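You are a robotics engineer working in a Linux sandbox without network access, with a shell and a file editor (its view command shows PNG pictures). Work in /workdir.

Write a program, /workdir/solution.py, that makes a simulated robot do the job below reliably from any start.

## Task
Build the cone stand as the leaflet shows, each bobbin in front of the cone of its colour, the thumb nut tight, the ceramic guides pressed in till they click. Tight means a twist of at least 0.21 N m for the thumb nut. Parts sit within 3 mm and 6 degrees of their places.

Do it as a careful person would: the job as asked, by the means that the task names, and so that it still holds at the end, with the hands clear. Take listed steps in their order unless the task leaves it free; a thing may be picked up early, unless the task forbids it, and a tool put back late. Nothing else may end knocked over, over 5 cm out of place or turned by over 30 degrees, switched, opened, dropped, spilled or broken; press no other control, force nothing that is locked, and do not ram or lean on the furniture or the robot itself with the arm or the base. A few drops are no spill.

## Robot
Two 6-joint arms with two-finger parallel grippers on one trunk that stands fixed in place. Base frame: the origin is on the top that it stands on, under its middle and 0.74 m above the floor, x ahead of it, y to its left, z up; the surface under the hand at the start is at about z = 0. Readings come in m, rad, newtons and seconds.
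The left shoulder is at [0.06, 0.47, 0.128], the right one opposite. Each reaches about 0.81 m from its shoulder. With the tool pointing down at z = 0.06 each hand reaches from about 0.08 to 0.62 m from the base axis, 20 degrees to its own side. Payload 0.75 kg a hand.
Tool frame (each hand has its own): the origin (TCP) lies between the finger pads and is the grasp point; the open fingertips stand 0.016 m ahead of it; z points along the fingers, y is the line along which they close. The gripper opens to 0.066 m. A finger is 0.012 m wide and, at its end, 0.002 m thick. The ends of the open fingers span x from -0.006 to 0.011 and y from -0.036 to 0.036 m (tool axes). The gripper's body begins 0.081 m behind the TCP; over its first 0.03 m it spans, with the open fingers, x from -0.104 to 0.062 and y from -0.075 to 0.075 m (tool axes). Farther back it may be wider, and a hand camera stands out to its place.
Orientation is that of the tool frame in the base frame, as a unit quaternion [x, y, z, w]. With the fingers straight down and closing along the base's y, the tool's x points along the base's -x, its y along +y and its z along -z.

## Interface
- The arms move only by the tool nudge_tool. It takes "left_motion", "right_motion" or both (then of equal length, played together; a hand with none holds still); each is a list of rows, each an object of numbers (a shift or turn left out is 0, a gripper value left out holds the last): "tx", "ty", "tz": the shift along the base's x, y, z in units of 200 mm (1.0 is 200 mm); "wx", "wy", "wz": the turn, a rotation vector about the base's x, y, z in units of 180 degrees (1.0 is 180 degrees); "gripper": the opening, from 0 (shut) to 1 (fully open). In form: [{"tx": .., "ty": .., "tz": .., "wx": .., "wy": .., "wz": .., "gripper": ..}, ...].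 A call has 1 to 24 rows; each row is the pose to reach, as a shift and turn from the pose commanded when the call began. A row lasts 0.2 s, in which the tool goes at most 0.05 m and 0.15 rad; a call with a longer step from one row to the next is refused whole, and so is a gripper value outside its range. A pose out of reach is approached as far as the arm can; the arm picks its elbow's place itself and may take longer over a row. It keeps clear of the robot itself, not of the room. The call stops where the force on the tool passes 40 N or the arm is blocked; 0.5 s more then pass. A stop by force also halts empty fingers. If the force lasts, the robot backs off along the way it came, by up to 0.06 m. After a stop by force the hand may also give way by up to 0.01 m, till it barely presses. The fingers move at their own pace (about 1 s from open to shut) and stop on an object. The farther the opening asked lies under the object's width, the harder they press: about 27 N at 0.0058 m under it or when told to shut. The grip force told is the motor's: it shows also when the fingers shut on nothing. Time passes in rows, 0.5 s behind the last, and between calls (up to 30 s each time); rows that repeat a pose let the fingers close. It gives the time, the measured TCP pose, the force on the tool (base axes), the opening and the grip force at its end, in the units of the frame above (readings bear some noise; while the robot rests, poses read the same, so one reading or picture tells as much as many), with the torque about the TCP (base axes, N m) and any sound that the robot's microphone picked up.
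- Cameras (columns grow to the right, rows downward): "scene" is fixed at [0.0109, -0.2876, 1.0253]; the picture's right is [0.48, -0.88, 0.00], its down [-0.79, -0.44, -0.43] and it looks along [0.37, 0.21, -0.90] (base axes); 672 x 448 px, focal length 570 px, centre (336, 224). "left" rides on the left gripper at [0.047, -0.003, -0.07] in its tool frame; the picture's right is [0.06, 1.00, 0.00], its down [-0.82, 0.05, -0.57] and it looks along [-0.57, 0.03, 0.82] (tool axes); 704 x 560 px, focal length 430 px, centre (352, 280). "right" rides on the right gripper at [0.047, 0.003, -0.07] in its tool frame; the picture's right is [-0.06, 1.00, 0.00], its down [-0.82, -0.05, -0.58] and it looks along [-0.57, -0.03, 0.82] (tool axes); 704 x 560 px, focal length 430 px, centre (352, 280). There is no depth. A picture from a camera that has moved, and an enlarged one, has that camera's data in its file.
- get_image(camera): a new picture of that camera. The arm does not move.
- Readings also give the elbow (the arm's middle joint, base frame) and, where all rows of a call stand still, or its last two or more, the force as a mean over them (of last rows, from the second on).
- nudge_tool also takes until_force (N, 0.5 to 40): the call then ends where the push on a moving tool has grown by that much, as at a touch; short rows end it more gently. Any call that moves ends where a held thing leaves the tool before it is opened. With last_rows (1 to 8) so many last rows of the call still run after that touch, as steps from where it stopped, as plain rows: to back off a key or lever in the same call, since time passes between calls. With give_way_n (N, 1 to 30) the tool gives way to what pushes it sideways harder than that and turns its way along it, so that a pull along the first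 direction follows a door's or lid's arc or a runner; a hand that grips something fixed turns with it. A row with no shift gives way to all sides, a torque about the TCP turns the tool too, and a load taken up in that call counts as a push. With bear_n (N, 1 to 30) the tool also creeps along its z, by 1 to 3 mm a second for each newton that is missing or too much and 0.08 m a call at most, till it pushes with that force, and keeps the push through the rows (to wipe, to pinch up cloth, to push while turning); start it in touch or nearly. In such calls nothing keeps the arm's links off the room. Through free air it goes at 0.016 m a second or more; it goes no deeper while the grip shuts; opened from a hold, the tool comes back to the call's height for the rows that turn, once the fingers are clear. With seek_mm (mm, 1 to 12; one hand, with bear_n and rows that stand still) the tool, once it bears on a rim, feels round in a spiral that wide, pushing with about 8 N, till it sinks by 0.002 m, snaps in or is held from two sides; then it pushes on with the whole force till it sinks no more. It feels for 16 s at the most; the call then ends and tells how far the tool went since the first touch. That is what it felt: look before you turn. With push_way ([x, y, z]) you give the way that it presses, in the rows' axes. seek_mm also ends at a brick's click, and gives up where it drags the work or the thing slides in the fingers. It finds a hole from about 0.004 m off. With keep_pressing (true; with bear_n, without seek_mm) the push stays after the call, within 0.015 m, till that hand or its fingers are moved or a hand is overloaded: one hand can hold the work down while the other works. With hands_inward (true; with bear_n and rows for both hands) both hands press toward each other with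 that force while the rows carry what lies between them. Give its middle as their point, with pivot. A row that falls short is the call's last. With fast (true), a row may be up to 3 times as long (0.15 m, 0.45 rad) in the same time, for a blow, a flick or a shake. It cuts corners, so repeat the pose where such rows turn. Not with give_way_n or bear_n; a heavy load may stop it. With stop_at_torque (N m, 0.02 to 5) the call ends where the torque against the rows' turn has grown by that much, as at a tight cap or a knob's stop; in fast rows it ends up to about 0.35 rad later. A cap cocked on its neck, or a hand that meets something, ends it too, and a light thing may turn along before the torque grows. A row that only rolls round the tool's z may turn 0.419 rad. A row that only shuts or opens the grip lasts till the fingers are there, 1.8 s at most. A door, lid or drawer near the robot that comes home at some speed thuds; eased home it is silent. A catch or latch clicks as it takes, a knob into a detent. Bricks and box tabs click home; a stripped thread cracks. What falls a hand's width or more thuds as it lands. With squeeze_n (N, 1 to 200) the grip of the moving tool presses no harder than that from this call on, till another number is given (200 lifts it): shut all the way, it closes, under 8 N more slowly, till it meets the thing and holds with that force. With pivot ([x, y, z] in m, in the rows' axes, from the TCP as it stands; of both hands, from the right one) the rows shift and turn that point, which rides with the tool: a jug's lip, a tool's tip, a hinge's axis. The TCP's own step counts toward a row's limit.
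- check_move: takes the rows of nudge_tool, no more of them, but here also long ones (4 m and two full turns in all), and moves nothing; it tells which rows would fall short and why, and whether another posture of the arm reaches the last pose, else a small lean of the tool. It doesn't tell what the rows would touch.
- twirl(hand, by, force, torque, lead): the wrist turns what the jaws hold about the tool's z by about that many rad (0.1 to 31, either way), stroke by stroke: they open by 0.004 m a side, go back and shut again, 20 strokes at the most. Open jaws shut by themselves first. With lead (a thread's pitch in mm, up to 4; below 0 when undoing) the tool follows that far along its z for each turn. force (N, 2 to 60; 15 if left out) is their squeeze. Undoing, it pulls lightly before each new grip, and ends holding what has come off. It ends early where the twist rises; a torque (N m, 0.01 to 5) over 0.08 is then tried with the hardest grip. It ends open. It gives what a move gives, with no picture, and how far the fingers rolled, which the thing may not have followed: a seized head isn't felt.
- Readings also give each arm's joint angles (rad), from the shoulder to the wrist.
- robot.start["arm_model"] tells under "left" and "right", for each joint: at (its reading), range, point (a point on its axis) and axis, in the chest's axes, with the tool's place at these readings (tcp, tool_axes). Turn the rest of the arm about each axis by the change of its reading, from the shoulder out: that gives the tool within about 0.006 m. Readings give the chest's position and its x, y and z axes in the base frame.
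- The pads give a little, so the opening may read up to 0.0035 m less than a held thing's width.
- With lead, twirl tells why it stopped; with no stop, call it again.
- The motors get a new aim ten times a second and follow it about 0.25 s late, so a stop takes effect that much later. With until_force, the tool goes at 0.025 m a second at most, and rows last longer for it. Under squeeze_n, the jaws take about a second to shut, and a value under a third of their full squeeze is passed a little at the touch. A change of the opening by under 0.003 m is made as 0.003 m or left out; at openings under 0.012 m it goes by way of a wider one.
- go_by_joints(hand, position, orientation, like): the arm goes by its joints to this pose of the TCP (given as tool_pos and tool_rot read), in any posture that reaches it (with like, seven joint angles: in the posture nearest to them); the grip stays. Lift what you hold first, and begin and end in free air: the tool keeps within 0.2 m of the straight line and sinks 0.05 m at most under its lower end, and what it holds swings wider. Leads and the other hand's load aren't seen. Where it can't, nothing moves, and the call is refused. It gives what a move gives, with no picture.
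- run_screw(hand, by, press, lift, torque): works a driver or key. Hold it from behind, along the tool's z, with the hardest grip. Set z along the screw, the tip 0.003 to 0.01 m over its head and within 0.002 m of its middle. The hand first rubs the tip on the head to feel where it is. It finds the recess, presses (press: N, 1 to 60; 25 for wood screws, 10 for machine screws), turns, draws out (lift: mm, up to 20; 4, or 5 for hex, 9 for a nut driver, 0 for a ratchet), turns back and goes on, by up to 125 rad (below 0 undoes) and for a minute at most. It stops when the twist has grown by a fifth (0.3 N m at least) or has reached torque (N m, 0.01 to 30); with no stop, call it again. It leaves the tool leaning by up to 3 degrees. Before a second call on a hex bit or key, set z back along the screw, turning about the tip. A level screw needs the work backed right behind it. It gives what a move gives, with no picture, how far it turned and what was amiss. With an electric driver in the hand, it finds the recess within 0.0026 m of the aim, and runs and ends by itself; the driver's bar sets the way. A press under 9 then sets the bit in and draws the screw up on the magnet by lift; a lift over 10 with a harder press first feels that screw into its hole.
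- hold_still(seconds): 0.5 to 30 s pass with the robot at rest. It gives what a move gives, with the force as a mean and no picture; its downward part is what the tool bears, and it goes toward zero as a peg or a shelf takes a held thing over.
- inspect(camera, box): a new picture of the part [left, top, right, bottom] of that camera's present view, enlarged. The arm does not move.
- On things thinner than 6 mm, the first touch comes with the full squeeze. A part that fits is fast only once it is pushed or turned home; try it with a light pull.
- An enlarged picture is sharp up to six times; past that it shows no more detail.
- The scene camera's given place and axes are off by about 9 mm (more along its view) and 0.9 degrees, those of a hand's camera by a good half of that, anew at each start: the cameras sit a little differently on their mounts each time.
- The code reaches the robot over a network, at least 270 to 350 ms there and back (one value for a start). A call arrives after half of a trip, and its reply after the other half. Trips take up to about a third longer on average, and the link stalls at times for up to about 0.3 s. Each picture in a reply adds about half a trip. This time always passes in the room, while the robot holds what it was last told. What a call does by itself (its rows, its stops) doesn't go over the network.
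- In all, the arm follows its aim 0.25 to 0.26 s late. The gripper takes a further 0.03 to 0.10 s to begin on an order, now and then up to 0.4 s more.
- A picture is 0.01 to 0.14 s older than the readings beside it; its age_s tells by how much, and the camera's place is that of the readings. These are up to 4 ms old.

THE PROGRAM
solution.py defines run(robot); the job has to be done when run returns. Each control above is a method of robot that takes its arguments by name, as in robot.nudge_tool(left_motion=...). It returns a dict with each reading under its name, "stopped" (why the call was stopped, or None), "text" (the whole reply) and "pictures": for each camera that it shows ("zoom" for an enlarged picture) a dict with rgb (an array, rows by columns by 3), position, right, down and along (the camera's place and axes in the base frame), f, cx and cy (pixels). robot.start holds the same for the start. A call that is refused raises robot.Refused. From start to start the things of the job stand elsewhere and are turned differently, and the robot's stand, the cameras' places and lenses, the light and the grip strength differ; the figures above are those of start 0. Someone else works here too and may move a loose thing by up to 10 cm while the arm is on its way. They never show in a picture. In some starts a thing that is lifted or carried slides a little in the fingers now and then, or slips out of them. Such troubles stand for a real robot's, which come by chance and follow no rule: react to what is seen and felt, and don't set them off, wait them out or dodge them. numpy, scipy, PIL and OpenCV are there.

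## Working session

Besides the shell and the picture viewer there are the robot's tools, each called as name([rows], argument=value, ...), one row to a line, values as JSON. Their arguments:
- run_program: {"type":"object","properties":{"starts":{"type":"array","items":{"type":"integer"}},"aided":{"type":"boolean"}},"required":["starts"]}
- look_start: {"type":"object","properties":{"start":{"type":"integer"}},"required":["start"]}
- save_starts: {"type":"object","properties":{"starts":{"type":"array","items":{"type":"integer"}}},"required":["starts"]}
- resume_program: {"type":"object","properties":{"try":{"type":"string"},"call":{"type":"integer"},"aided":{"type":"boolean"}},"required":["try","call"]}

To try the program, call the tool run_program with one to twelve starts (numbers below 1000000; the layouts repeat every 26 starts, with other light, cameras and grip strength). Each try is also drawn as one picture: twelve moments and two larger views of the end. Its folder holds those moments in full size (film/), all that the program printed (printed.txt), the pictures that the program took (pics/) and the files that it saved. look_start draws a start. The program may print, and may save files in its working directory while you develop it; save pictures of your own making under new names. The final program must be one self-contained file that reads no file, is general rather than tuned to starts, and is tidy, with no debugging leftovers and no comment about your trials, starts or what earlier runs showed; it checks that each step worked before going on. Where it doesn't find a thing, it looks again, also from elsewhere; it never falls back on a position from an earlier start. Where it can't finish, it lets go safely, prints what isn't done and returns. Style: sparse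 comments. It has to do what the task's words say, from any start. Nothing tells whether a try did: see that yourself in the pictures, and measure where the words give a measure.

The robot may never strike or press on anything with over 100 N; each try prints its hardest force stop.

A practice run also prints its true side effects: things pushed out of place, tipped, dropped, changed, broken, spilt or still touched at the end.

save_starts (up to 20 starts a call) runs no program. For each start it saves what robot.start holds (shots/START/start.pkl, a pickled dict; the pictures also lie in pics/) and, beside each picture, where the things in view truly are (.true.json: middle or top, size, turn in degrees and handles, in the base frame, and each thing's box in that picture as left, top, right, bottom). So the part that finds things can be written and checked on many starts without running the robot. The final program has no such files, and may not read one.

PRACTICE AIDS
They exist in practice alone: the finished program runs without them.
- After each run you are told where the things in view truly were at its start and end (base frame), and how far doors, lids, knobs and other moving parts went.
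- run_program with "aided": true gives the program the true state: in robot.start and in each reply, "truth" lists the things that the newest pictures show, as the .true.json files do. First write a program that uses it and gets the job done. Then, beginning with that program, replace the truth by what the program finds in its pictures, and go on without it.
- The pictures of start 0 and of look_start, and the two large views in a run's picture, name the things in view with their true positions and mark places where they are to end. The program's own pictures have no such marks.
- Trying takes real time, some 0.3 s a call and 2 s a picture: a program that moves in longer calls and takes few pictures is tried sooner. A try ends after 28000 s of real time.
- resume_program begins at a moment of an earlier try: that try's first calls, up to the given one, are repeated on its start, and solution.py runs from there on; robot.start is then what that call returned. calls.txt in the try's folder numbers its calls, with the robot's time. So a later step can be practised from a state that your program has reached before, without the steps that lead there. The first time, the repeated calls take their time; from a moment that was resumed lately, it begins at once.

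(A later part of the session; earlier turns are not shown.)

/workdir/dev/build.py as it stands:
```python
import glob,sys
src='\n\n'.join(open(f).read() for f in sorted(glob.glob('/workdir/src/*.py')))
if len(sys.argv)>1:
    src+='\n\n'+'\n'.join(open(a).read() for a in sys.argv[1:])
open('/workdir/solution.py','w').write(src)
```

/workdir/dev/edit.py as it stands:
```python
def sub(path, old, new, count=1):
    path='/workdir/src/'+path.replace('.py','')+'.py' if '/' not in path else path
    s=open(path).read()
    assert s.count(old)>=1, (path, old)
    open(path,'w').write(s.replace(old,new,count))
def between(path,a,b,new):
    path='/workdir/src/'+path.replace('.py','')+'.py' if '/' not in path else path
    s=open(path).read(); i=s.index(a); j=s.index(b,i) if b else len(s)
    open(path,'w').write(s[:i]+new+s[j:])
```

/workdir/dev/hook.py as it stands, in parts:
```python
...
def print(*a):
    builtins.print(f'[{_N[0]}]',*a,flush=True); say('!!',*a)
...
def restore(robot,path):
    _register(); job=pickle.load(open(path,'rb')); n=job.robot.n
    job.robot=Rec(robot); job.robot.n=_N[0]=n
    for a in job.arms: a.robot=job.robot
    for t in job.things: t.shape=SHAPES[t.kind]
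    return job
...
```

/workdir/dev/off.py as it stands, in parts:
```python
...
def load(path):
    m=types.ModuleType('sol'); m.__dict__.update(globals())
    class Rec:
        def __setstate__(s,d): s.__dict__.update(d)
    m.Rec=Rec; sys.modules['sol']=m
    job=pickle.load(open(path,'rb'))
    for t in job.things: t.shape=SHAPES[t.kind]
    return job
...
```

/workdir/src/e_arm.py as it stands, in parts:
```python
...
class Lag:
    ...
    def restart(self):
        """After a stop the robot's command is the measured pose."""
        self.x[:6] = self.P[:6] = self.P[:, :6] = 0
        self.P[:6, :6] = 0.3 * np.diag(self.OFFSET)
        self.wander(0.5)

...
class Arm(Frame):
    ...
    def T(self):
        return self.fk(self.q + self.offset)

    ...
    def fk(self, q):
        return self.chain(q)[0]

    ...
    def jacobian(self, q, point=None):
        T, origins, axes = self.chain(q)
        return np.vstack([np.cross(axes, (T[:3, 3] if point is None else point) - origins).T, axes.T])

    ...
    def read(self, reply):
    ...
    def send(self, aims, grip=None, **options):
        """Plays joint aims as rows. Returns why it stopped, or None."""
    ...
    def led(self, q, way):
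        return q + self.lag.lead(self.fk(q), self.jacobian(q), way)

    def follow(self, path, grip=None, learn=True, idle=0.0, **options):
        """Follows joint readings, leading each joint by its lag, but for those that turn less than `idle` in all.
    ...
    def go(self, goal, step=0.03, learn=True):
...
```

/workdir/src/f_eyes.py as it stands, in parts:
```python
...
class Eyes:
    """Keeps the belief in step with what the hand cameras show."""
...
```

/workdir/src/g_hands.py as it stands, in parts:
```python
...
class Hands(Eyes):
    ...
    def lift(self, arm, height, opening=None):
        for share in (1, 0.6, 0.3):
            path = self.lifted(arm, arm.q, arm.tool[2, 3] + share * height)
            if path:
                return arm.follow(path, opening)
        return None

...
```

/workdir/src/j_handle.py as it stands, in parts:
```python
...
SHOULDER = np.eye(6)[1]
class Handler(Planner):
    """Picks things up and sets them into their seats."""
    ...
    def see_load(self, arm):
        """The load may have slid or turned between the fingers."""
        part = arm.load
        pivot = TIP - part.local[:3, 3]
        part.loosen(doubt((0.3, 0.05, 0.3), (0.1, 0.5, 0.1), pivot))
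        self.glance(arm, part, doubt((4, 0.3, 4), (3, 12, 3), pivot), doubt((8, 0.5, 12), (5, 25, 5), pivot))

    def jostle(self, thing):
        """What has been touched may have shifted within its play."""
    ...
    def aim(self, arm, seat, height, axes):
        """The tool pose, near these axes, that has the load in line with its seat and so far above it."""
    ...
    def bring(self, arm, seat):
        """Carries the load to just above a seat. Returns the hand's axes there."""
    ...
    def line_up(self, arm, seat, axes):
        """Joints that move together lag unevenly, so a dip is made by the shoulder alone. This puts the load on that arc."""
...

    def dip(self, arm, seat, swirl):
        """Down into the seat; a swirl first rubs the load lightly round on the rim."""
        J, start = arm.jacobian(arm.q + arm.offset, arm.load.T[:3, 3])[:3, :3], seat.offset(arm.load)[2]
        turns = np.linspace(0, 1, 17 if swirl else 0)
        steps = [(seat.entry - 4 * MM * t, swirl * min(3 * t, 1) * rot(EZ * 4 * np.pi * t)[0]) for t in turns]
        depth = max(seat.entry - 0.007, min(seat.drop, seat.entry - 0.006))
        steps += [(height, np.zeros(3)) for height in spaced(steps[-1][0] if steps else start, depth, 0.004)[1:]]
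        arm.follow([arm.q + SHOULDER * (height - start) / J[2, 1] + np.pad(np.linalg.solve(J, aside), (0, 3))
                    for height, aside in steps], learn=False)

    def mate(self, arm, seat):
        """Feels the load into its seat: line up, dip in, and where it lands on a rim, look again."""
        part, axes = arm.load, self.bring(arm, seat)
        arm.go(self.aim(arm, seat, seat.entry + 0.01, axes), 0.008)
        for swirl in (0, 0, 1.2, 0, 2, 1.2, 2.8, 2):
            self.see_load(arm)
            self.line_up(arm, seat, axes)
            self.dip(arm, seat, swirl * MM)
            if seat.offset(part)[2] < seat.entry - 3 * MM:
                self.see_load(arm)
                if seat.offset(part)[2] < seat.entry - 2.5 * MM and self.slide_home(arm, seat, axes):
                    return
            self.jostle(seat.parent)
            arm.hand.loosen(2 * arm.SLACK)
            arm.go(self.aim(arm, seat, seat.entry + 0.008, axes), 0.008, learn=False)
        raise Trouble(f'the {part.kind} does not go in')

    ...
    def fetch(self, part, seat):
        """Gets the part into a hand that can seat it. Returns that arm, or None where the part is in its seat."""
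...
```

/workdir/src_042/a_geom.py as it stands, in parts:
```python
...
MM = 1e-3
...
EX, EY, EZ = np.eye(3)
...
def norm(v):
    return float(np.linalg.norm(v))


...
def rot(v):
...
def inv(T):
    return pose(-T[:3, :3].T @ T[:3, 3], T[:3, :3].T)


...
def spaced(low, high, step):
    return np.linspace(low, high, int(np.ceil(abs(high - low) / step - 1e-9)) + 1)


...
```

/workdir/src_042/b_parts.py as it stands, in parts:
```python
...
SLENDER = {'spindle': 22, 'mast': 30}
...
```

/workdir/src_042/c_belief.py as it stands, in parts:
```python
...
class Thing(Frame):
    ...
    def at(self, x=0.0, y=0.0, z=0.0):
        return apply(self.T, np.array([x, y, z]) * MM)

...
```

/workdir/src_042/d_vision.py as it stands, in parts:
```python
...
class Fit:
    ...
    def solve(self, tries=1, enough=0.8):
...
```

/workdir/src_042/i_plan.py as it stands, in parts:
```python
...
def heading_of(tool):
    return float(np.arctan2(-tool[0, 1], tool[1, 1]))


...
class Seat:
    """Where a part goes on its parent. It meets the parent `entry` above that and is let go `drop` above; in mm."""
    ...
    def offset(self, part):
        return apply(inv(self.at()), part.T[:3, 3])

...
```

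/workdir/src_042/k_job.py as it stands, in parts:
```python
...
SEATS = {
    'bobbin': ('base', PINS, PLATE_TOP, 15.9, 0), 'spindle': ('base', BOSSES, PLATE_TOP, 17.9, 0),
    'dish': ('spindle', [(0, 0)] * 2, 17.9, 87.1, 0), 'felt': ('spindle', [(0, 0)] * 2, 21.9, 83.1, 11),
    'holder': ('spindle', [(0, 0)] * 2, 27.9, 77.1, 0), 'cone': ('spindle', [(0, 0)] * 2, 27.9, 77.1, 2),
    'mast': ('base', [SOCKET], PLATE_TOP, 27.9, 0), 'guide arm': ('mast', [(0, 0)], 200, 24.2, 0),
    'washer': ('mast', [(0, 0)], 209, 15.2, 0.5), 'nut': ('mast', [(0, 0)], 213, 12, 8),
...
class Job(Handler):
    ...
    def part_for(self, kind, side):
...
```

View /workdir/v/a.png

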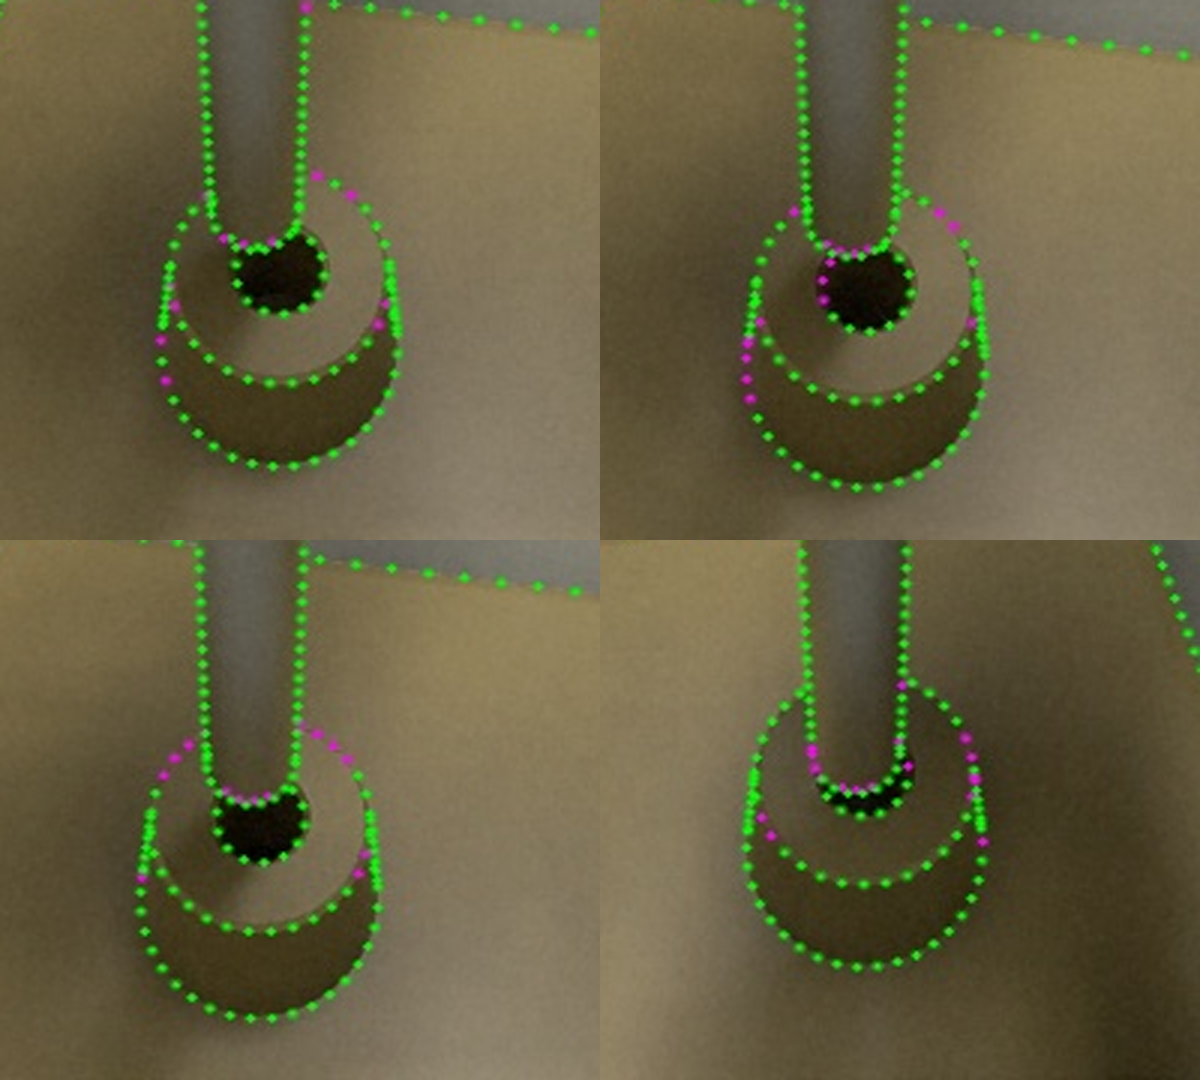

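```bash
cd /workdir; cat dev/dips.py; python3 dev/dips.py 036 | cut -c1-200;  python3 dev/dips.py 035 | cut -c1-200
```

```text
import sys,re,glob,collections
rows=collections.defaultdict(list)
for d in sorted(glob.glob(f'/workdir/runs/{sys.argv[1]}_start*')):
    L=open(d+'/log.txt').read().split('== checkpoint ')[1:]
    calls=[int(b.split()[2]) for b in L]
    for i,b in enumerate(L):
        name=b.split()[0].rstrip('01')
        if i+1<len(L): n=calls[i+1]-calls[i]
        else: n=int(re.findall(r'(\d+) (?:go|grip)',b)[-1])-calls[i] if re.findall(r'(\d+) (?:go|grip)',b) else 0
        t=re.findall(r'plan .*? tilt (-?\d+)',b)
        rows[name].append(f"{n}({','.join(t).replace('-0','0')})")
print(' '.join(d.split('start')[1] for d in sorted(glob.glob(f'/workdir/runs/{sys.argv[1]}_start*'))))
for k,v in rows.items(): print(k,' '.join(v))
235 236 239 240 241 246 249 250 251 252 255 256
base 22() 22() 18() 19() 22() 20() 23() 21() 16() 17() 21() 20()
bobbin 30(8) 27(0) 31(8) 23(0) 24(0) 25(0) 35(8) 21(0) 23(8) 32(0) 27(15) 27(0) 33(15) 28(0) 45(0) 26(0) 25(8) 22(8) 22(0) 22(0) 24(0) 30(0) 22(15) 22(0)
spindle 25(23) 28(15) 80(15,23) 29(15) 34(15,15) 71(23) 74(15) 26(15) 83(23,23) 24(15) 32(23,23) 28(23) 34(15) 80(15,23) 186(15) 67(15) 25(0) 26(30) 24(15) 23(15) 38(30) 23(0) 26(15) 27(15)
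dish 25(30) 34(15) 22(30) 29(23) 25(23) 26(30) 28(23) 22(23) 21(30) 24(8) 27(30) 24(15) 376(45,113,-105,113,135,-113,113,-113,53,53) 22(30) 30(23) 24(8) 24(30) 21(23) 22(23) 23(30) 21(0) 23(23) 26(23)
felt 23(23) 23(15) 23(23) 22(23) 28(15) 24(30) 22(23) 21(23) 22(30) 22(0) 23(30) 23(15) 23(23) 27(23) 26(0) 62(30,15) 26(23) 21(15) 24(30) 21(0) 21(23) 41(23)
holder 23(30) 24(15) 26(30) 26(60) 21(23) 74(-120,-120,90,60) 25(23) 26(60) 28(30) 22(0) 25(30) 21(15) 22(23) 32(30) 27(0) 33(45) 21(23) 24(23) 22(30) 23(0) 25(23) 43(105,60)
cone 29(30) 32(23) 30(30) 32(23) 23(23) 22(30) 29(30) 25(23) 30(38) 34(0) 33(30) 26(23) 25(30) 35(30) 26(8) 29(53) 26(30) 29(23) 22(38) 27(8) 28(23) 29(30)
mast 39(0) 32(0) 65(0) 28(0) 33(0) 25(0) 30(0) 24(0) 23(0) 53(0) 29(0)
guidearm 28(8) 23(0) 24(0) 31(8) 24(8) 41(0) 30(8) 24(8) 25(8) 26(8) 25(8)
washer 22(8) 24(0) 25(0) 23(8) 21(8) 21(0) 22(8) 25(8) 22(8) 27(8) 23(8)
nut 98(0) 97(0) 102(0) 96(0) 96(0) 148(0) 133(0) 119(0) 108(0) 112(0) 96(0)
guide 29(8) 36(0) 53(0) 30(15) 30(0) 34(8) 35(53) 32(8) 44(90,60) 35(8) 34(0) 29(0) 55(-45,8) 35(0) 40(15) 29(30) 31(15) 33(0) 28(0) 39(15) 34(8) 47(90,60)
square 39() 17() 8() 6() 9() 13() 4() 16() 4() 9() 16()
end 0() 0() 0() 0() 0() 0() 0() 0() 0() 0() 0()
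208 211 212 213 216 218 219 221 222 227 228 232
base 19() 21() 23() 19() 21() 17() 22() 21() 22() 44() 19()
bobbin 33(0,-15) 23(0) 23(0) 22(0) 25(8) 24(0) 27(8) 27(0) 28(15) 25(0) 22(8) 29(0) 24(15) 23(0) 27(8) 23(0) 32(8) 24(0) 29(0) 24(0) 25(0) 36(8)
spindle 26(15) 27(23) 26(8) 34(23) 37(15,15) 37(23) 85(0) 40(30) 28(8) 26(23) 27(15) 32(23) 37(15) 24(15) 36(15) 25(15) 25(0) 27(30) 31(8) 24(30) 23(23) 34(15)
dish 22(15) 25(30) 23(8) 21(30) 22(23) 30(23) 22(8) 27(30) 23(0) 24(30) 22(15) 23(23) 25(23) 21(23) 23(23) 25(15) 21(0) 26(30) 22(8) 21(30) 22(30) 21(23)
felt 22(15) 23(23) 22(8) 21(23) 24(15) 34(23) 26(0) 21(30) 26(0) 22(30) 21(15) 21(23) 21(23) 21(15) 55(23,15) 29(15) 22(0) 25(30) 23(8) 22(30) 21(30) 21(23)
holder 21(15) 24(23) 21(15) 22(30) 24(23) 24(30) 34(0,0) 27(60) 21(0) 26(30) 21(23) 24(60) 24(23) 24(23) 28(30) 26(15) 21(0) 27(60) 23(15) 29(30) 25(60) 27(23)
cone 32(23) 26(30) 28(15) 29(30) 67(23,30) 32(30) 28(8) 29(38) 32(0) 34(30) 24(23) 29(30) 27(30) 24(23) 32(30) 28(23) 22(8) 28(38) 27(15) 23(38) 25(30) 27(23)
mast 28(0) 24(0) 24(0) 39(0) 52(0) 76(0) 55(0) 31(0) 50(0) 36(0) 24(0)
guidearm 22(8) 24(0) 24(0) 24(8) 98(0) 21(8) 36(0) 26(0) 21(8) 92(0) 34(0)
washer 21(8) 21(0) 21(0) 25(8) 22(0) 21(0) 21(8) 23(0) 26(0) 24(0) 22(8)
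nut 107(0) 89(0) 104(0) 101(0) 128(0) 94(0) 97(0) 101(0) 114(0) 108(0) 96(0)
guide 34(0) 52(8) 30(15) 28(0) 28(0) 44(8) 31(15) 29(0) 38(15) 29(0) 28(0) 33(8) 32(8) 29(0) 32(8) 34(8) 30(15) 36(0) 33(15) 33(23) 87(90,60) 30(0)
square 8() 4() 6() 6() 16() 8() 4() 37() 37() 6() 6()
end 0() 0() 0() 0() 0() 0() 0() 0() 0() 0() 0()
```

```bash
cd /workdir; cat > dev/x9.py <<'E'
def grid(robot,ck,kind,side):
    job=restore(robot,ck); Eyes.doubt_all=lambda *a:None
    job.trays[job.right].known=False
    for t in job.things:
        if t.arm is job.right and not t.fitted and not t.large: t.known=False
    parent, places, z, entry, drop = SEATS[kind]
    seat = Seat(job.placed[parent, side if parent == 'spindle' else 0], *places[side], z, entry, drop); part=job.part_for(kind,side)
    L=job.fetch(part,seat); axes=job.bring(L,seat); L.go(job.aim(L,seat,seat.entry+.01,axes),.008)
    for a,c in [(0,0),(-2,0),(2,0),(0,2),(0,-2),(-1,1),(1,1),(1,-1),(-1,-1),(0,0),(-1.5,0),(1.5,0),(0,1.5),(0,-1.5),(0,0),(-3,0),(3,0)]:
        job.see_load(L)
        H=rot(EZ*heading_of(L.tool)); off=lambda:np.round((H.T@(part.T[:3,3]-seat.at()[:3,3]))*1e3,1)
        d=seat.at()[:3,:3].T@H@(a,c,0); s2=Seat(seat.parent,places[side][0]+d[0],places[side][1]+d[1],z,entry,drop)
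        try:
            job.line_up(L,s2,axes); p=off(); job.dip(L,s2,0); e=off()
            if e[2]<entry-3: job.see_load(L)
            print('IN ' if e[2]<entry-3 else 'rim',(a,c),p,e,off(),np.round((inv(L.tool)@part.T)[:3,3]*1e3,1))
        except NoWay as n: print(n)
        job.jostle(seat.parent)
        try: L.go(job.aim(L,seat,seat.entry+.01,axes),.008,learn=False)
        except NoWay: job.lift(L,.02); axes=job.bring(L,seat)
def run(robot): grid(robot,'/workdir/runs/045_start250/ck/0121_spindle0.pkl','spindle',0)
E
python3 dev/build.py dev/hook.py dev/x9.py
```

```text
(no output)
```

resume_program(try="045_start250", call=121)

```text
start 250: the program crashed; ended at 284 s after 13 calls; force stops 0; side effects: none; picture: runs/047_start250/film.png
truly, at the start (base frame, m): cone stand base middle [0.319, -0.08, 0.021], turned -156.0 degrees; square mast middle [0.429, -0.402, 0.121], turned -87.0 degrees; spindle middle [0.33, 0.126, 0.062], turned 81.0 degrees; cone dish middle [0.358, 0.299, 0.015], turned 81.0 degrees; felt pad middle [0.26, 0.21, 0.02], turned 81.0 degrees; brown thread cone middle [0.427, 0.197, 0.05], turned 81.0 degrees; large brown bobbin middle [0.355, -0.42, 0.015], turned 93.0 degrees; spindle middle [0.409, 0.114, 0.062], turned 81.0 degrees; cone dish middle [0.343, 0.21, 0.015], turned 81.0 degrees; felt pad middle [0.248, 0.133, 0.02], turned 81.0 degrees; cone holder middle [0.257, 0.277, 0.027], turned -132.0 degrees; blue thread cone middle [0.441, 0.286, 0.05], turned 81.0 degrees; large blue bobbin middle [0.336, -0.351, 0.015], turned 118.0 degrees; guide arm middle [0.276, -0.339, 0.022], turned -87.0 degrees; thick washer middle [0.421, -0.327, 0.019], turned 93.0 degrees; thumb nut middle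 [0.417, -0.257, 0.018], turned 93.0 degrees
truly, at the end (base frame, m): cone stand base middle [0.224, -0.063, 0.021], turned -158.0 degrees; square mast middle [0.427, -0.402, 0.121], turned -88.0 degrees; spindle middle [0.33, 0.126, 0.062], turned 81.0 degrees; felt pad middle [0.26, 0.21, 0.02], turned 81.0 degrees; brown thread cone middle [0.427, 0.197, 0.05], turned 81.0 degrees; large brown bobbin middle [0.231, -0.011, 0.02], turned 83.0 degrees; spindle middle [0.409, 0.114, 0.062], turned 81.0 degrees; cone dish middle [0.343, 0.21, 0.015], turned 81.0 degrees; felt pad middle [0.248, 0.133, 0.02], turned 81.0 degrees; blue thread cone middle [0.441, 0.286, 0.05], turned 81.0 degrees; large blue bobbin middle [0.183, -0.031, 0.02], turned 180.0 degrees; guide arm middle [0.274, -0.339, 0.022], turned -88.0 degrees; thick washer middle [0.419, -0.328, 0.019], turned 92.0 degrees; thumb nut middle [0.416, -0.258, 0.018], turned 92.0 degrees; ceramic thread guide middle [0.34, -0.238, 0.017], turned 170.0 degrees; ceramic thread guide middle [0.318, -0.31, 0.017], turned 93.0 degrees
Traceback (most recent call last):
  File "solution.py", line 2714, in run
    def run(robot): grid(robot,'/workdir/runs/045_start250/ck/0121_spindle0.pkl','spindle',0)
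                    ~~~~^^^^^^^^^^^^^^^^^^^^^^^^^^^^^^^^^^^^^^^^^^^^^^^^^^^^^^^^^^^^^^^^^^^^^
  File "solution.py", line 2701, in grid
    L=job.fetch(part,seat); axes=job.bring(L,seat); L.go(job.aim(L,seat,seat.entry+.01,axes),.008)
  File "solution.py", line 2171, in fetch
    self.pick(arm, part, hold, spare)
    ~~~~~~~~~^^^^^^^^^^^^^^^^^^^^^^^^
  File "solution.py", line 1957, in pick
    self.glance(arm, part, slack)
    ~~~~~~~~~~~^^^^^^^^^^^^^^^^^^
  File "solution.py", line 2584, in <lambda>
    old=getattr(cls,name); setattr(cls,name,lambda self,*a,**k:f(old,self,*a,**k))
                                                               ~^^^^^^^^^^^^^^^^^
  File "solution.py", line 2683, in _
    try: old(self,arm,thing,*a)
         ~~~^^^^^^^^^^^^^^^^^^^
  File "solution.py", line 1927, in glance
    raise Trouble('the base does not show where it should be')
sol.Trouble: the base does not show where it should be
```

```bash
cd /workdir; python3 - <<'E'
s=open('/workdir/dev/x9.py').read()
s=s.replace("; Eyes.doubt_all=lambda *a:None","")
a=s.index("    job.trays[job.right].known=False"); b=s.index("    parent, places")
blk=s[a:b]; s=s[:a]+s[b:]
s=s.replace("L=job.fetch(part,seat); axes","L=job.fetch(part,seat)\n"+blk+"    axes")
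open('/workdir/dev/x9.py','w').write(s)
E
python3 dev/build.py dev/hook.py dev/x9.py; head -9 dev/x9.py
```

```text
def grid(robot,ck,kind,side):
    job=restore(robot,ck)
    parent, places, z, entry, drop = SEATS[kind]
    seat = Seat(job.placed[parent, side if parent == 'spindle' else 0], *places[side], z, entry, drop); part=job.part_for(kind,side)
    L=job.fetch(part,seat)
    job.trays[job.right].known=False
    for t in job.things:
        if t.arm is job.right and not t.fitted and not t.large: t.known=False
    axes=job.bring(L,seat); L.go(job.aim(L,seat,seat.entry+.01,axes),.008)
```

resume_program(try="045_start250", call=121)

```text
start 250: the program ran to its end; ended at 454 s after 125 calls; force stops 0; side effects: cs spindle0 is still touched; picture: runs/048_start250/film.png
truly, at the start (base frame, m): cone stand base middle [0.319, -0.08, 0.021], turned -156.0 degrees; square mast middle [0.429, -0.402, 0.121], turned -87.0 degrees; spindle middle [0.33, 0.126, 0.062], turned 81.0 degrees; cone dish middle [0.358, 0.299, 0.015], turned 81.0 degrees; felt pad middle [0.26, 0.21, 0.02], turned 81.0 degrees; brown thread cone middle [0.427, 0.197, 0.05], turned 81.0 degrees; large brown bobbin middle [0.355, -0.42, 0.015], turned 93.0 degrees; spindle middle [0.409, 0.114, 0.062], turned 81.0 degrees; cone dish middle [0.343, 0.21, 0.015], turned 81.0 degrees; felt pad middle [0.248, 0.133, 0.02], turned 81.0 degrees; cone holder middle [0.257, 0.277, 0.027], turned -132.0 degrees; blue thread cone middle [0.441, 0.286, 0.05], turned 81.0 degrees; large blue bobbin middle [0.336, -0.351, 0.015], turned 118.0 degrees; guide arm middle [0.276, -0.339, 0.022], turned -87.0 degrees; thick washer middle [0.421, -0.327, 0.019], turned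 93.0 degrees; thumb nut middle [0.417, -0.257, 0.018], turned 93.0 degrees
truly, at the end (base frame, m): cone stand base middle [0.224, -0.063, 0.021], turned -158.0 degrees; square mast middle [0.427, -0.402, 0.121], turned -88.0 degrees; spindle middle [0.292, -0.045, 0.095], turned 66.0 degrees; cone dish middle [0.358, 0.299, 0.015], turned 81.0 degrees; cone holder middle [0.268, 0.369, 0.022], turned 106.0 degrees; brown thread cone middle [0.427, 0.197, 0.05], turned 81.0 degrees; large brown bobbin middle [0.231, -0.011, 0.02], turned 83.0 degrees; spindle middle [0.409, 0.114, 0.062], turned 81.0 degrees; blue thread cone middle [0.441, 0.286, 0.05], turned 81.0 degrees; large blue bobbin middle [0.183, -0.031, 0.02], turned 180.0 degrees; guide arm middle [0.274, -0.339, 0.022], turned -88.0 degrees; thick washer middle [0.419, -0.328, 0.019], turned 92.0 degrees; thumb nut middle [0.416, -0.258, 0.018], turned 92.0 degrees; ceramic thread guide middle [0.34, -0.238, 0.017], turned 170.0 degrees; ceramic thread guide middle [0.318, -0.31, 0.017], turned 93.0 degrees; spindle parts board middle [0.344, 0.215, 0.016], turned -99.0 degrees
[150] rim (0, 0) [ 2.6 -0.2 25.3] [ 2.2 -0.3 17.5] [ 2.2 -0.3 17.5] [19.2 -0.  75.4]
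[157] rim (-2, 0) [-2.   0.5 22.9] [-1.   1.  17.7] [-1.   1.  17.7] [19.  -0.1 75.4]
[162] rim (2, 0) [ 2.6 -0.5 21.8] [ 2.5 -1.  17.5] [ 2.5 -1.  17.5] [19.7 -0.1 75.2]
[169] rim (0, 2) [-0.5  2.6 23.8] [-0.5  2.6 17.7] [-0.5  2.6 17.7] [20.  -0.1 75.1]
[176] rim (0, -2) [ 0.6 -1.7 21.1] [-0.3 -1.5 16.7] [-0.3 -1.5 16.7] [20.1 -0.  75.1]
[182] rim (-1, 1) [ 0.6  0.4 25.7] [ 0.   0.8 17.7] [ 0.   0.8 17.7] [19.9  0.  75.3]
[187] rim (1, 1) [ 1.   0.9 21.2] [ 1.7  1.2 17.5] [ 1.7  1.2 17.5] [19.8  0.1 75.3]
[194] rim (1, -1) [ 2.4 -1.  23. ] [ 2.  -0.5 17.3] [ 2.  -0.5 17.3] [20.   0.1 75.2]
[199] rim (-1, -1) [-0.  -1.1 22.5] [-0.8 -0.9 17.5] [-0.8 -0.9 17.5] [20.2  0.1 75.2]
[205] rim (0, 0) [ 1.5  0.6 26.4] [ 0.2  0.5 17.6] [ 0.2  0.5 17.6] [20.9  0.  74.9]
[209] rim (-1.5, 0) [-0.6 -0.6 24.2] [-1.7 -0.8 17.7] [-1.7 -0.8 17.7] [21.5  0.  74.7]
[216] rim (1.5, 0) [ 2.1  0.1 22.3] [ 1.9  0.2 17.6] [ 1.9  0.2 17.6] [21.9  0.  74.5]
[221] rim (0, 1.5) [ 0.5  1.8 22.2] [ 0.4  1.8 17.5] [ 0.4  1.8 17.5] [22.   0.  74.5]
[228] rim (0, -1.5) [-1.9 -2.  19.2] [-2.1 -1.6 17.7] [-2.1 -1.6 17.7] [22.5 -0.  74.3]
[234] IN  (0, 0) [ 0.8 -0.3 21.6] [-0.2 -0.7 13.4] [ 0.9  0.4 13.3] [21.2  0.  74.8]
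[241] rim (-3, 0) [-2.  -0.2 22.7] [-2.5  0.5 17.7] [-2.5  0.5 17.7] [21.5 -0.  74.8]
[245] rim (3, 0) [ 4.4  0.2 25. ] [ 3.6  0.6 17.8] [ 3.6  0.6 17.8] [21.7 -0.  74.7]
```

```bash
cd /workdir; cat > dev/x9.py <<'E'
def dip2(self, arm, seat, swirl, joints=(0,4), step=0.0005):
    J, start = arm.jacobian(arm.q + arm.offset, arm.load.T[:3, 3])[:3], seat.offset(arm.load)[2]
    wobble = np.zeros((6, 2)); wobble[list(joints)] = np.linalg.inv(J[:2, list(joints)])
    depth = max(seat.entry - 0.007, min(seat.drop, seat.entry - 0.006))
    heights = spaced(min(start,seat.entry+3*MM), depth, step)
    arm.follow([arm.q + SHOULDER * (h - start) / J[2, 1] + wobble @ rot(EZ * 1.3 * n)[0, :2] * swirl * (h>depth+step/2) for n, h in enumerate(heights)], learn=False)
def grid(robot,ck,kind,side,n=7):
    job=restore(robot,ck)
    parent, places, z, entry, drop = SEATS[kind]
    seat = Seat(job.placed[parent, side if parent == 'spindle' else 0], *places[side], z, entry, drop); part=job.part_for(kind,side)
    L=job.fetch(part,seat)
    if L is job.left:
      job.trays[job.right].known=False
      for t in job.things:
        if t.arm is job.right and not t.fitted and not t.large: t.known=False
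    axes=job.bring(L,seat); L.go(job.aim(L,seat,seat.entry+.01,axes),.008)
    for v in 'ABCD'*n:
        job.see_load(L)
        H=rot(EZ*heading_of(L.tool)); off=lambda:np.round((H.T@(part.T[:3,3]-seat.at()[:3,3]))*1e3,1)
        try:
            job.line_up(L,seat,axes); p=off()
            if v=='A': job.dip(L,seat,1.5*MM)
            if v=='B': dip2(job,L,seat,1.2*MM)
            if v=='C': dip2(job,L,seat,2.2*MM)
            if v=='D': dip2(job,L,seat,1.5*MM,(3,4))
            e=off()
            print(v,'IN ' if e[2]<entry-2 else 'rim',p,e,np.round((inv(L.tool)@part.T)[:3,3]*1e3,1))
        except NoWay as n: print(n)
        job.jostle(seat.parent)
        try: L.go(job.aim(L,seat,seat.entry+.01,axes),.008,learn=False)
        except NoWay: job.lift(L,.02); axes=job.bring(L,seat)
def run(robot): grid(robot,'/workdir/runs/045_start250/ck/0121_spindle0.pkl','spindle',0)
E
python3 dev/build.py dev/hook.py dev/x9.py
```

```text
(no output)
```

resume_program(try="045_start250", call=121)

```text
start 250: the program ran to its end; ended at 627 s after 183 calls; force stops 0; side effects: cs spindle0 is still touched; picture: runs/049_start250/film.png
truly, at the start (base frame, m): cone stand base middle [0.319, -0.08, 0.021], turned -156.0 degrees; square mast middle [0.429, -0.402, 0.121], turned -87.0 degrees; spindle middle [0.33, 0.126, 0.062], turned 81.0 degrees; cone dish middle [0.358, 0.299, 0.015], turned 81.0 degrees; felt pad middle [0.26, 0.21, 0.02], turned 81.0 degrees; brown thread cone middle [0.427, 0.197, 0.05], turned 81.0 degrees; large brown bobbin middle [0.355, -0.42, 0.015], turned 93.0 degrees; spindle middle [0.409, 0.114, 0.062], turned 81.0 degrees; cone dish middle [0.343, 0.21, 0.015], turned 81.0 degrees; felt pad middle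 [0.248, 0.133, 0.02], turned 81.0 degrees; cone holder middle [0.257, 0.277, 0.027], turned -132.0 degrees; blue thread cone middle [0.441, 0.286, 0.05], turned 81.0 degrees; large blue bobbin middle [0.336, -0.351, 0.015], turned 118.0 degrees; guide arm middle [0.276, -0.339, 0.022], turned -87.0 degrees; thick washer middle [0.421, -0.327, 0.019], turned 93.0 degrees; thumb nut middle [0.417, -0.257, 0.018], turned 93.0 degrees
truly, at the end (base frame, m): cone stand base middle [0.224, -0.063, 0.021], turned -158.0 degrees; square mast middle [0.427, -0.402, 0.121], turned -88.0 degrees; spindle middle [0.291, -0.045, 0.098], turned 67.0 degrees; cone dish middle [0.357, 0.299, 0.015], turned 81.0 degrees; cone holder middle [0.268, 0.369, 0.022], turned 106.0 degrees; brown thread cone middle [0.427, 0.197, 0.05], turned 81.0 degrees; large brown bobbin middle [0.231, -0.011, 0.02], turned 83.0 degrees; spindle middle [0.409, 0.114, 0.062], turned 81.0 degrees; blue thread cone middle [0.441, 0.286, 0.05], turned 81.0 degrees; large blue bobbin middle [0.183, -0.031, 0.02], turned 180.0 degrees; guide arm middle [0.274, -0.339, 0.022], turned -88.0 degrees; thick washer middle [0.419, -0.328, 0.019], turned 92.0 degrees; thumb nut middle [0.416, -0.258, 0.018], turned 92.0 degrees; ceramic thread guide middle [0.34, -0.238, 0.017], turned 170.0 degrees; ceramic thread guide middle [0.318, -0.31, 0.017], turned 93.0 degrees; spindle parts board middle [0.344, 0.215, 0.016], turned -99.0 degrees
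[151] A rim [-2.2  0.2 21.6] [-3.6  2.2 16.6] [26.4  0.  97.9]
[155] B rim [ 0.7 -0.5 24.2] [-0.9 -0.5 17.3] [26.5 -0.  97.9]
[160] C rim [ 0.3 -0.5 21.3] [-1.7  0.7 17.2] [26.5 -0.1 98. ]
[164] D rim [ 0.3 -0.2 22.7] [-1.9  0.4 21.2] [26.5 -0.1 98. ]
[168] A rim [ 0.7  0.  24.4] [ 0.   2.1 17.8] [26.6 -0.2 98.1]
[175] B rim [ 0.8  0.  22.9] [-2.  -0.4 16.7] [26.9 -0.2 98.7]
[179] C IN  [ 1.   0.3 26.5] [-1.8 -0.8 14.2] [25.5 -0.3 99.3]
[186] D rim [ 0.6 -0.2 20.8] [-0.5 -0.8 16.2] [ 23.   -0.4 100.3]
[191] A rim [ 0.2 -0.1 17.2] [ 0.1  1.7 16.5] [ 23.   -0.4 100.5]
[198] B rim [ 0.9 -1.5 19.7] [-0.6 -0.9 16.2] [ 23.3  -0.2 100.4]
[202] C rim [ 0.9  0.1 25.4] [-0.2 -0.8 16.2] [ 23.3  -0.1 100.4]
[206] D rim [ 1.2  0.2 23.8] [-1.2  0.2 16.2] [ 23.8  -0.2 100.3]
[211] A IN  [ 0.7 -0.1 21.7] [-1.5 -1.1  8.7] [ 23.9  -0.3 100.3]
[218] B rim [ 0.3 -0.1 23.5] [-1.4 -0.7 16. ] [ 22.8  -0.4 100.7]
[224] C rim [ 1.9  0.2 25. ] [ 1.   1.5 17.9] [ 22.5  -0.3 100.8]
[228] D IN  [ 1.  -0.3 24. ] [-0.7 -0.5 15.7] [ 22.2  -0.3 100.8]
[235] A IN  [ 1.1  0.6 22.7] [-1.6 -0.5 11.7] [ 22.   -0.3 100.9]
[239] B IN  [ 1.2  0.7 25.3] [-0.1  0.6 15.5] [ 20.9  -0.5 101.2]
[245] C IN  [ 1.6  0.1 23.5] [ 2.4 -1.  15.7] [ 18.6  -0.1 101.7]
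[251] D rim [ 0.5 -0.  21.6] [-0.7  0.3 15.9] [ 18.1  -0.2 101.7]
[258] A IN  [ 0.6  0.1 18.4] [ 0.5  4.1 15.8] [ 18.3  -0.2 101.6]
[265] B IN  [ 1.4  0.1 23.1] [-0.8  1.3 15.7] [ 18.4   0.1 101.6]
[272] C rim [ 0.6  0.5 23.1] [-1.6  1.  16.1] [ 19.1   0.1 101.4]
[279] D rim [ 0.5  0.1 23.1] [ 1.7  0.1 18.8] [ 19.3  -0.1 101.3]
[285] A IN  [ 1.8  0.4 26. ] [ 1.4  1.7 15.7] [ 19.4  -0.1 101.3]
[291] B rim [ 0.7 -0.4 22.7] [-0.2 -0.7 16.6] [ 20.1  -0.  101.2]
[296] C rim [ 0.7  0.1 23.1] [ 1.7  0.8 15.9] [ 20.2  -0.  101.1]
[303] D rim [-1.1 -0.3 19.2] [-0.4 -0.3 18.9] [ 20.9   0.1 100.8]
```

```bash
cd /workdir; cat > dev/x9.py <<'E'
def dip2(self, arm, seat, deep, **o):
    J, start = arm.jacobian(arm.q + arm.offset, arm.load.T[:3, 3])[:3], seat.offset(arm.load)[2]
    heights = spaced(start, seat.entry-deep, .004)[1:]
    arm.follow([arm.q + SHOULDER * (h - start) / J[2, 1] for h in heights], learn=False, **o)
def grid(robot,ck,kind,side,n=6):
    job=restore(robot,ck)
    parent, places, z, entry, drop = SEATS[kind]
    seat = Seat(job.placed[parent, side if parent == 'spindle' else 0], *places[side], z, entry, drop); part=job.part_for(kind,side)
    L=job.fetch(part,seat)
    if L is job.left:
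      job.trays[job.right].known=False
      for t in job.things:
        if t.arm is job.right and not t.fitted and not t.large: t.known=False
    axes=job.bring(L,seat); L.go(job.aim(L,seat,seat.entry+.01,axes),.008)
    for v in 'BC'*n:
        job.see_load(L)
        H=rot(EZ*heading_of(L.tool)); off=lambda:np.round((H.T@(part.T[:3,3]-seat.at()[:3,3]))*1e3,1)
        try:
            job.line_up(L,seat,axes); p=off(); f0=L.force
            dip2(job,L,seat,.007); a=off(); f1=L.force-f0; t=''
            if a[2]>entry-4:
              if v=='B':
                L.send([L.led(L.q+SHOULDER*.016/.55,SHOULDER)]*3)
              if v=='C':
                r=L.robot.nudge_tool(**{L.name+'_motion':[{'tx':0.}]*2},bear_n=6,seek_mm=3,push_way=[0,0,-1]); L.read(r); L.command=L.fk(L.q); L.lag.restart(); t=r['text'][:260].split('\nt:')[0]
            e=off(); f2=L.force-f0; job.see_load(L)
            print(v,'IN ' if off()[2]<entry-3 else 'rim',p,a,np.round(f1),e,np.round(f2),off(),np.round((inv(L.tool)@part.T)[:3,3]*1e3,1),t)
        except NoWay as n: print(n)
        job.jostle(seat.parent)
        try: L.go(job.aim(L,seat,seat.entry+.01,axes),.008,learn=False)
        except NoWay: job.lift(L,.02); axes=job.bring(L,seat)
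def run(robot): grid(robot,'/workdir/runs/045_start250/ck/0121_spindle0.pkl','spindle',0)
E
python3 dev/build.py dev/hook.py dev/x9.py; python3 - <<'E'
exec(open('/workdir/dev/off.py').read())
J=load('/workdir/runs/045_start250/ck/0121_spindle0.pkl'); a=J.left; print(a.jacobian(a.q)[2,1])
E
```

```text
-0.1734137965381431
```

resume_program(try="045_start250", call=121)

```text
start 250: the program ran to its end; ended at 514 s after 117 calls; force stops 0; side effects: cs spindle0 is still touched; picture: runs/050_start250/film.png
truly, at the start (base frame, m): cone stand base middle [0.319, -0.08, 0.021], turned -156.0 degrees; square mast middle [0.429, -0.402, 0.121], turned -87.0 degrees; spindle middle [0.33, 0.126, 0.062], turned 81.0 degrees; cone dish middle [0.358, 0.299, 0.015], turned 81.0 degrees; felt pad middle [0.26, 0.21, 0.02], turned 81.0 degrees; brown thread cone middle [0.427, 0.197, 0.05], turned 81.0 degrees; large brown bobbin middle [0.355, -0.42, 0.015], turned 93.0 degrees; spindle middle [0.409, 0.114, 0.062], turned 81.0 degrees; cone dish middle [0.343, 0.21, 0.015], turned 81.0 degrees; felt pad middle [0.248, 0.133, 0.02], turned 81.0 degrees; cone holder middle [0.257, 0.277, 0.027], turned -132.0 degrees; blue thread cone middle [0.441, 0.286, 0.05], turned 81.0 degrees; large blue bobbin middle [0.336, -0.351, 0.015], turned 118.0 degrees; guide arm middle [0.276, -0.339, 0.022], turned -87.0 degrees; thick washer middle [0.421, -0.327, 0.019], turned 93.0 degrees; thumb nut middle [0.417, -0.257, 0.018], turned 93.0 degrees
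truly, at the end (base frame, m): cone stand base middle [0.224, -0.061, 0.021], turned -157.0 degrees; square mast middle [0.427, -0.402, 0.121], turned -88.0 degrees; spindle middle [0.283, -0.046, 0.091], turned 77.0 degrees; cone dish middle [0.357, 0.299, 0.015], turned 81.0 degrees; cone holder middle [0.268, 0.369, 0.022], turned 106.0 degrees; brown thread cone middle [0.427, 0.197, 0.05], turned 81.0 degrees; large brown bobbin middle [0.23, -0.009, 0.02], turned 84.0 degrees; spindle middle [0.409, 0.114, 0.062], turned 81.0 degrees; cone dish middle [0.343, 0.21, 0.015], turned 81.0 degrees; blue thread cone middle [0.441, 0.286, 0.05], turned 81.0 degrees; large blue bobbin middle [0.183, -0.029, 0.02], turned -179.0 degrees; guide arm middle [0.274, -0.339, 0.022], turned -88.0 degrees; thick washer middle [0.419, -0.328, 0.019], turned 92.0 degrees; thumb nut middle [0.416, -0.258, 0.018], turned 92.0 degrees; ceramic thread guide middle [0.34, -0.238, 0.017], turned 170.0 degrees; ceramic thread guide middle [0.318, -0.31, 0.017], turned 93.0 degrees
.12, 0.01, 7.6]
left_torque: [-0.23, -0.08, 0.02]
left_opening: 0.0086
left_grip_force: 32.0
left_joint angles: [
[164] B rim [ 0.3 -0.4 19.5] [ 1.3 -0.5 16.7] [0. 0. 3.] [ 4.  -0.8 16.4] [ 5. -8. 16.] [ 1.7  0.2 17.2] [15.5  0.4 74.8] 
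[171] C IN  [ 0.6  0.3 24. ] [-0.4 -0.3 16.4] [-1.  2.  0.] [ 0.5 -0.3 -3.9] [ 2. -2.  9.] [ 0.3  0.2 -0.8] [15.2  0.2 71.7] t: 373.0
left_tool_pos: [0.2881, -0.0414, 0.0882]
left_tool_rot: [0.461, 0.878, -0.105, 0.071]
left_ft_force: [-3.0, 7.3, 0.9]
left_mean force: [0.8, 0.87, 7.62]
left_torque: [-0.19, -0.08, -0.03]
left_opening: 0.0086
left_grip_force: 33.3
left_joint angles: [
[180] B IN  [ 1.5  0.4 23.1] [ 1.  -0.2 15.5] [-0. -0. -1.] [-0.9 -0.1 -1. ] [-6. 12. -3.] [-0.2  0.2 -0.9] [14.5 -0.3 71.9] 
[188] C rim [ 0.2 -0.2 22.4] [-0.5  0.3 17.1] [-8. 15.  1.] [ 2.3 -0.8 13.1] [-4.  9.  9.] [-4.9  0.7 17.7] [20.2  0.3 66.1] t: 414.5
left_tool_pos: [0.2878, -0.0426, 0.102]
left_tool_rot: [0.481, 0.868, -0.102, 0.071]
left_ft_force: [-0.8, 5.4, 4.7]
left_mean force: [0.02, 0.34, 8.1]
left_torque: [-0.21, -0.17, 0.04]
left_opening: 0.0086
left_grip_force: 33.0
left_joint angles: [1.
[197] B IN  [ 1.6 -0.3 20.4] [ 1.2 -0.3 16.7] [-1.  5.  1.] [-0.4 -0.3 -0. ] [-3.  7. -0.] [0.5 0.1 0.1] [19.1 -0.2 66.4] 
[205] >> nudge_tool stopped in row 2 (left hand): it sank and bears again, or is held from two  None
[206] C IN  [ 0.4  0.5 23.5] [-1.6  0.7 17.8] [-0.  1.  2.] [ 3.8 -1.1 -0.1] [ 3. -6.  7.] [4.3 0.2 0. ] [19.   0.3 66. ] t: 444.1
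left_tool_pos: [0.2906, -0.0421, 0.0846]
left_tool_rot: [0.458, 0.872, -0.127, 0.116]
left_ft_force: [-1.4, 3.6, 2.0]
left_mean force: [0.63, -0.75, 4.8]
left_torque: [-0.04, -0.04, 0.0]
left_opening: 0.0086
left_grip_force: 32.6
left_joint angles: [1
[214] B IN  [ 1.5 -0.2 25.1] [ 0.9 -0.3 17. ] [-1.  1.  1.] [-0.5 -0.1  5.3] [ 0. -4.  2.] [1.5 0.3 5.4] [23.  -0.3 64.9] 
[221] C IN  [ 0.3  0.1 21.9] [-0.9 -0.4 10.1] [-2.  2.  2.] [-0.9 -0.4 10.1] [-2.  2.  2.] [ 2.8  0.5 10.7] [18.6 -0.3 66. ] 
[228] B IN  [ 0.6 -0.1 24. ] [-1.1 -0.3 12.7] [-3.  3. -0.] [-1.1 -0.3 12.7] [-3.  3. -0.] [-0.7  0.3 12.2] [19.3 -0.4 66.3] 
[237] C IN  [-0.6 -0.2 19.7] [-0.6 -0.  18. ] [ 2. -5.  3.] [ 0.4 -1.9 -2.7] [ 3. -2.  9.] [1.6 0.5 0.3] [16.6  0.9 64. ] t: 510.7
left_tool_pos: [0.2872, -0.0403, 0.0812]
left_tool_rot: [0.452, 0.878, -0.115, 0.11]
left_ft_force: [1.6, 6.6, 3.1]
left_mean force: [1.39, 1.36, 7.47]
left_torque: [0.0, -0.17, 0.06]
left_opening: 0.0086
left_grip_force: 33.3
left_joint angles: [1.13
```

```bash
cd /workdir; python3 - <<'E'
exec(open('/workdir/dev/edit.py').read())
between('j_handle','    def dip(','    def mate(','''    def dip(self, arm, seat, height, swirl=0.0):
        """Down to a height over the seat; a swirl first rubs the load lightly round on the rim."""
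        J, start = arm.jacobian(arm.q + arm.offset, arm.load.T[:3, 3])[:3, :3], seat.offset(arm.load)[2]
        turns = np.linspace(0, 1, 17 if swirl else 0)
        steps = [(seat.entry - 4 * MM * t, swirl * min(3 * t, 1) * rot(EZ * 4 * np.pi * t)[0]) for t in turns]
        steps += [(z, np.zeros(3)) for z in spaced(steps[-1][0] if steps else start, height, 0.004)]
        arm.follow([arm.q + SHOULDER * (z - start) / J[2, 1] + np.pad(np.linalg.solve(J, aside), (0, 3))
                    for z, aside in steps], learn=False)

''')
sub('j_handle','''            self.dip(arm, seat, swirl * MM)
''','''            self.dip(arm, seat, max(seat.entry - 0.007, min(seat.drop, seat.entry - 0.006)), swirl * MM)
            offset = seat.offset(part)
            if norm(offset[:2]) < 1.8 * MM and 0.5 * MM < seat.entry - offset[2] < 3 * MM:
                self.dip(arm, seat, max(offset[2] - (0.015 if part.kind in SLENDER else 0.008), seat.drop - 3 * MM))
''')
sub('j_handle','''        """Feels the load into its seat: line up, dip in, and where it lands on a rim, look again."""''','''        """Feels the load into its seat: line up and dip in; in the chamfer push on, on the rim look again."""''')
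E
cat > dev/x9.py <<'E'
def grid(robot,ck,kind,side,n=14):
    job=restore(robot,ck)
    parent, places, z, entry, drop = SEATS[kind]
    seat = Seat(job.placed[parent, side if parent == 'spindle' else 0], *places[side], z, entry, drop); part=job.part_for(kind,side)
    L=job.fetch(part,seat)
    if L is job.left:
      job.trays[job.right].known=False
      for t in job.things:
        if t.arm is job.right and not t.fitted and not t.large: t.known=False
    old=Handler.dip
    def dip(self,arm,seat,h,sw=0):
        H=rot(EZ*heading_of(L.tool)); off=lambda:np.round((H.T@(part.T[:3,3]-seat.at()[:3,3]))*1e3,1)
        p=off(); old(self,arm,seat,h,sw); OUT.append(f'{off()}'+('s' if sw else '')+('+' if h<seat.entry-.0072 else ''))
    Handler.dip=dip; Handler.slide_home=lambda *a:True
    for k in range(n):
        OUT=[]
        try: job.mate(L,seat)
        except Trouble as t: OUT.append(str(t))
        print(*OUT,np.round((inv(L.tool)@part.T)[:3,3]*1e3))
        job.lift(L,.035)
def run(robot): grid(robot,'/workdir/runs/045_start250/ck/0121_spindle0.pkl','spindle',0)
E
python3 dev/build.py dev/hook.py dev/x9.py
```

```text
(no output)
```

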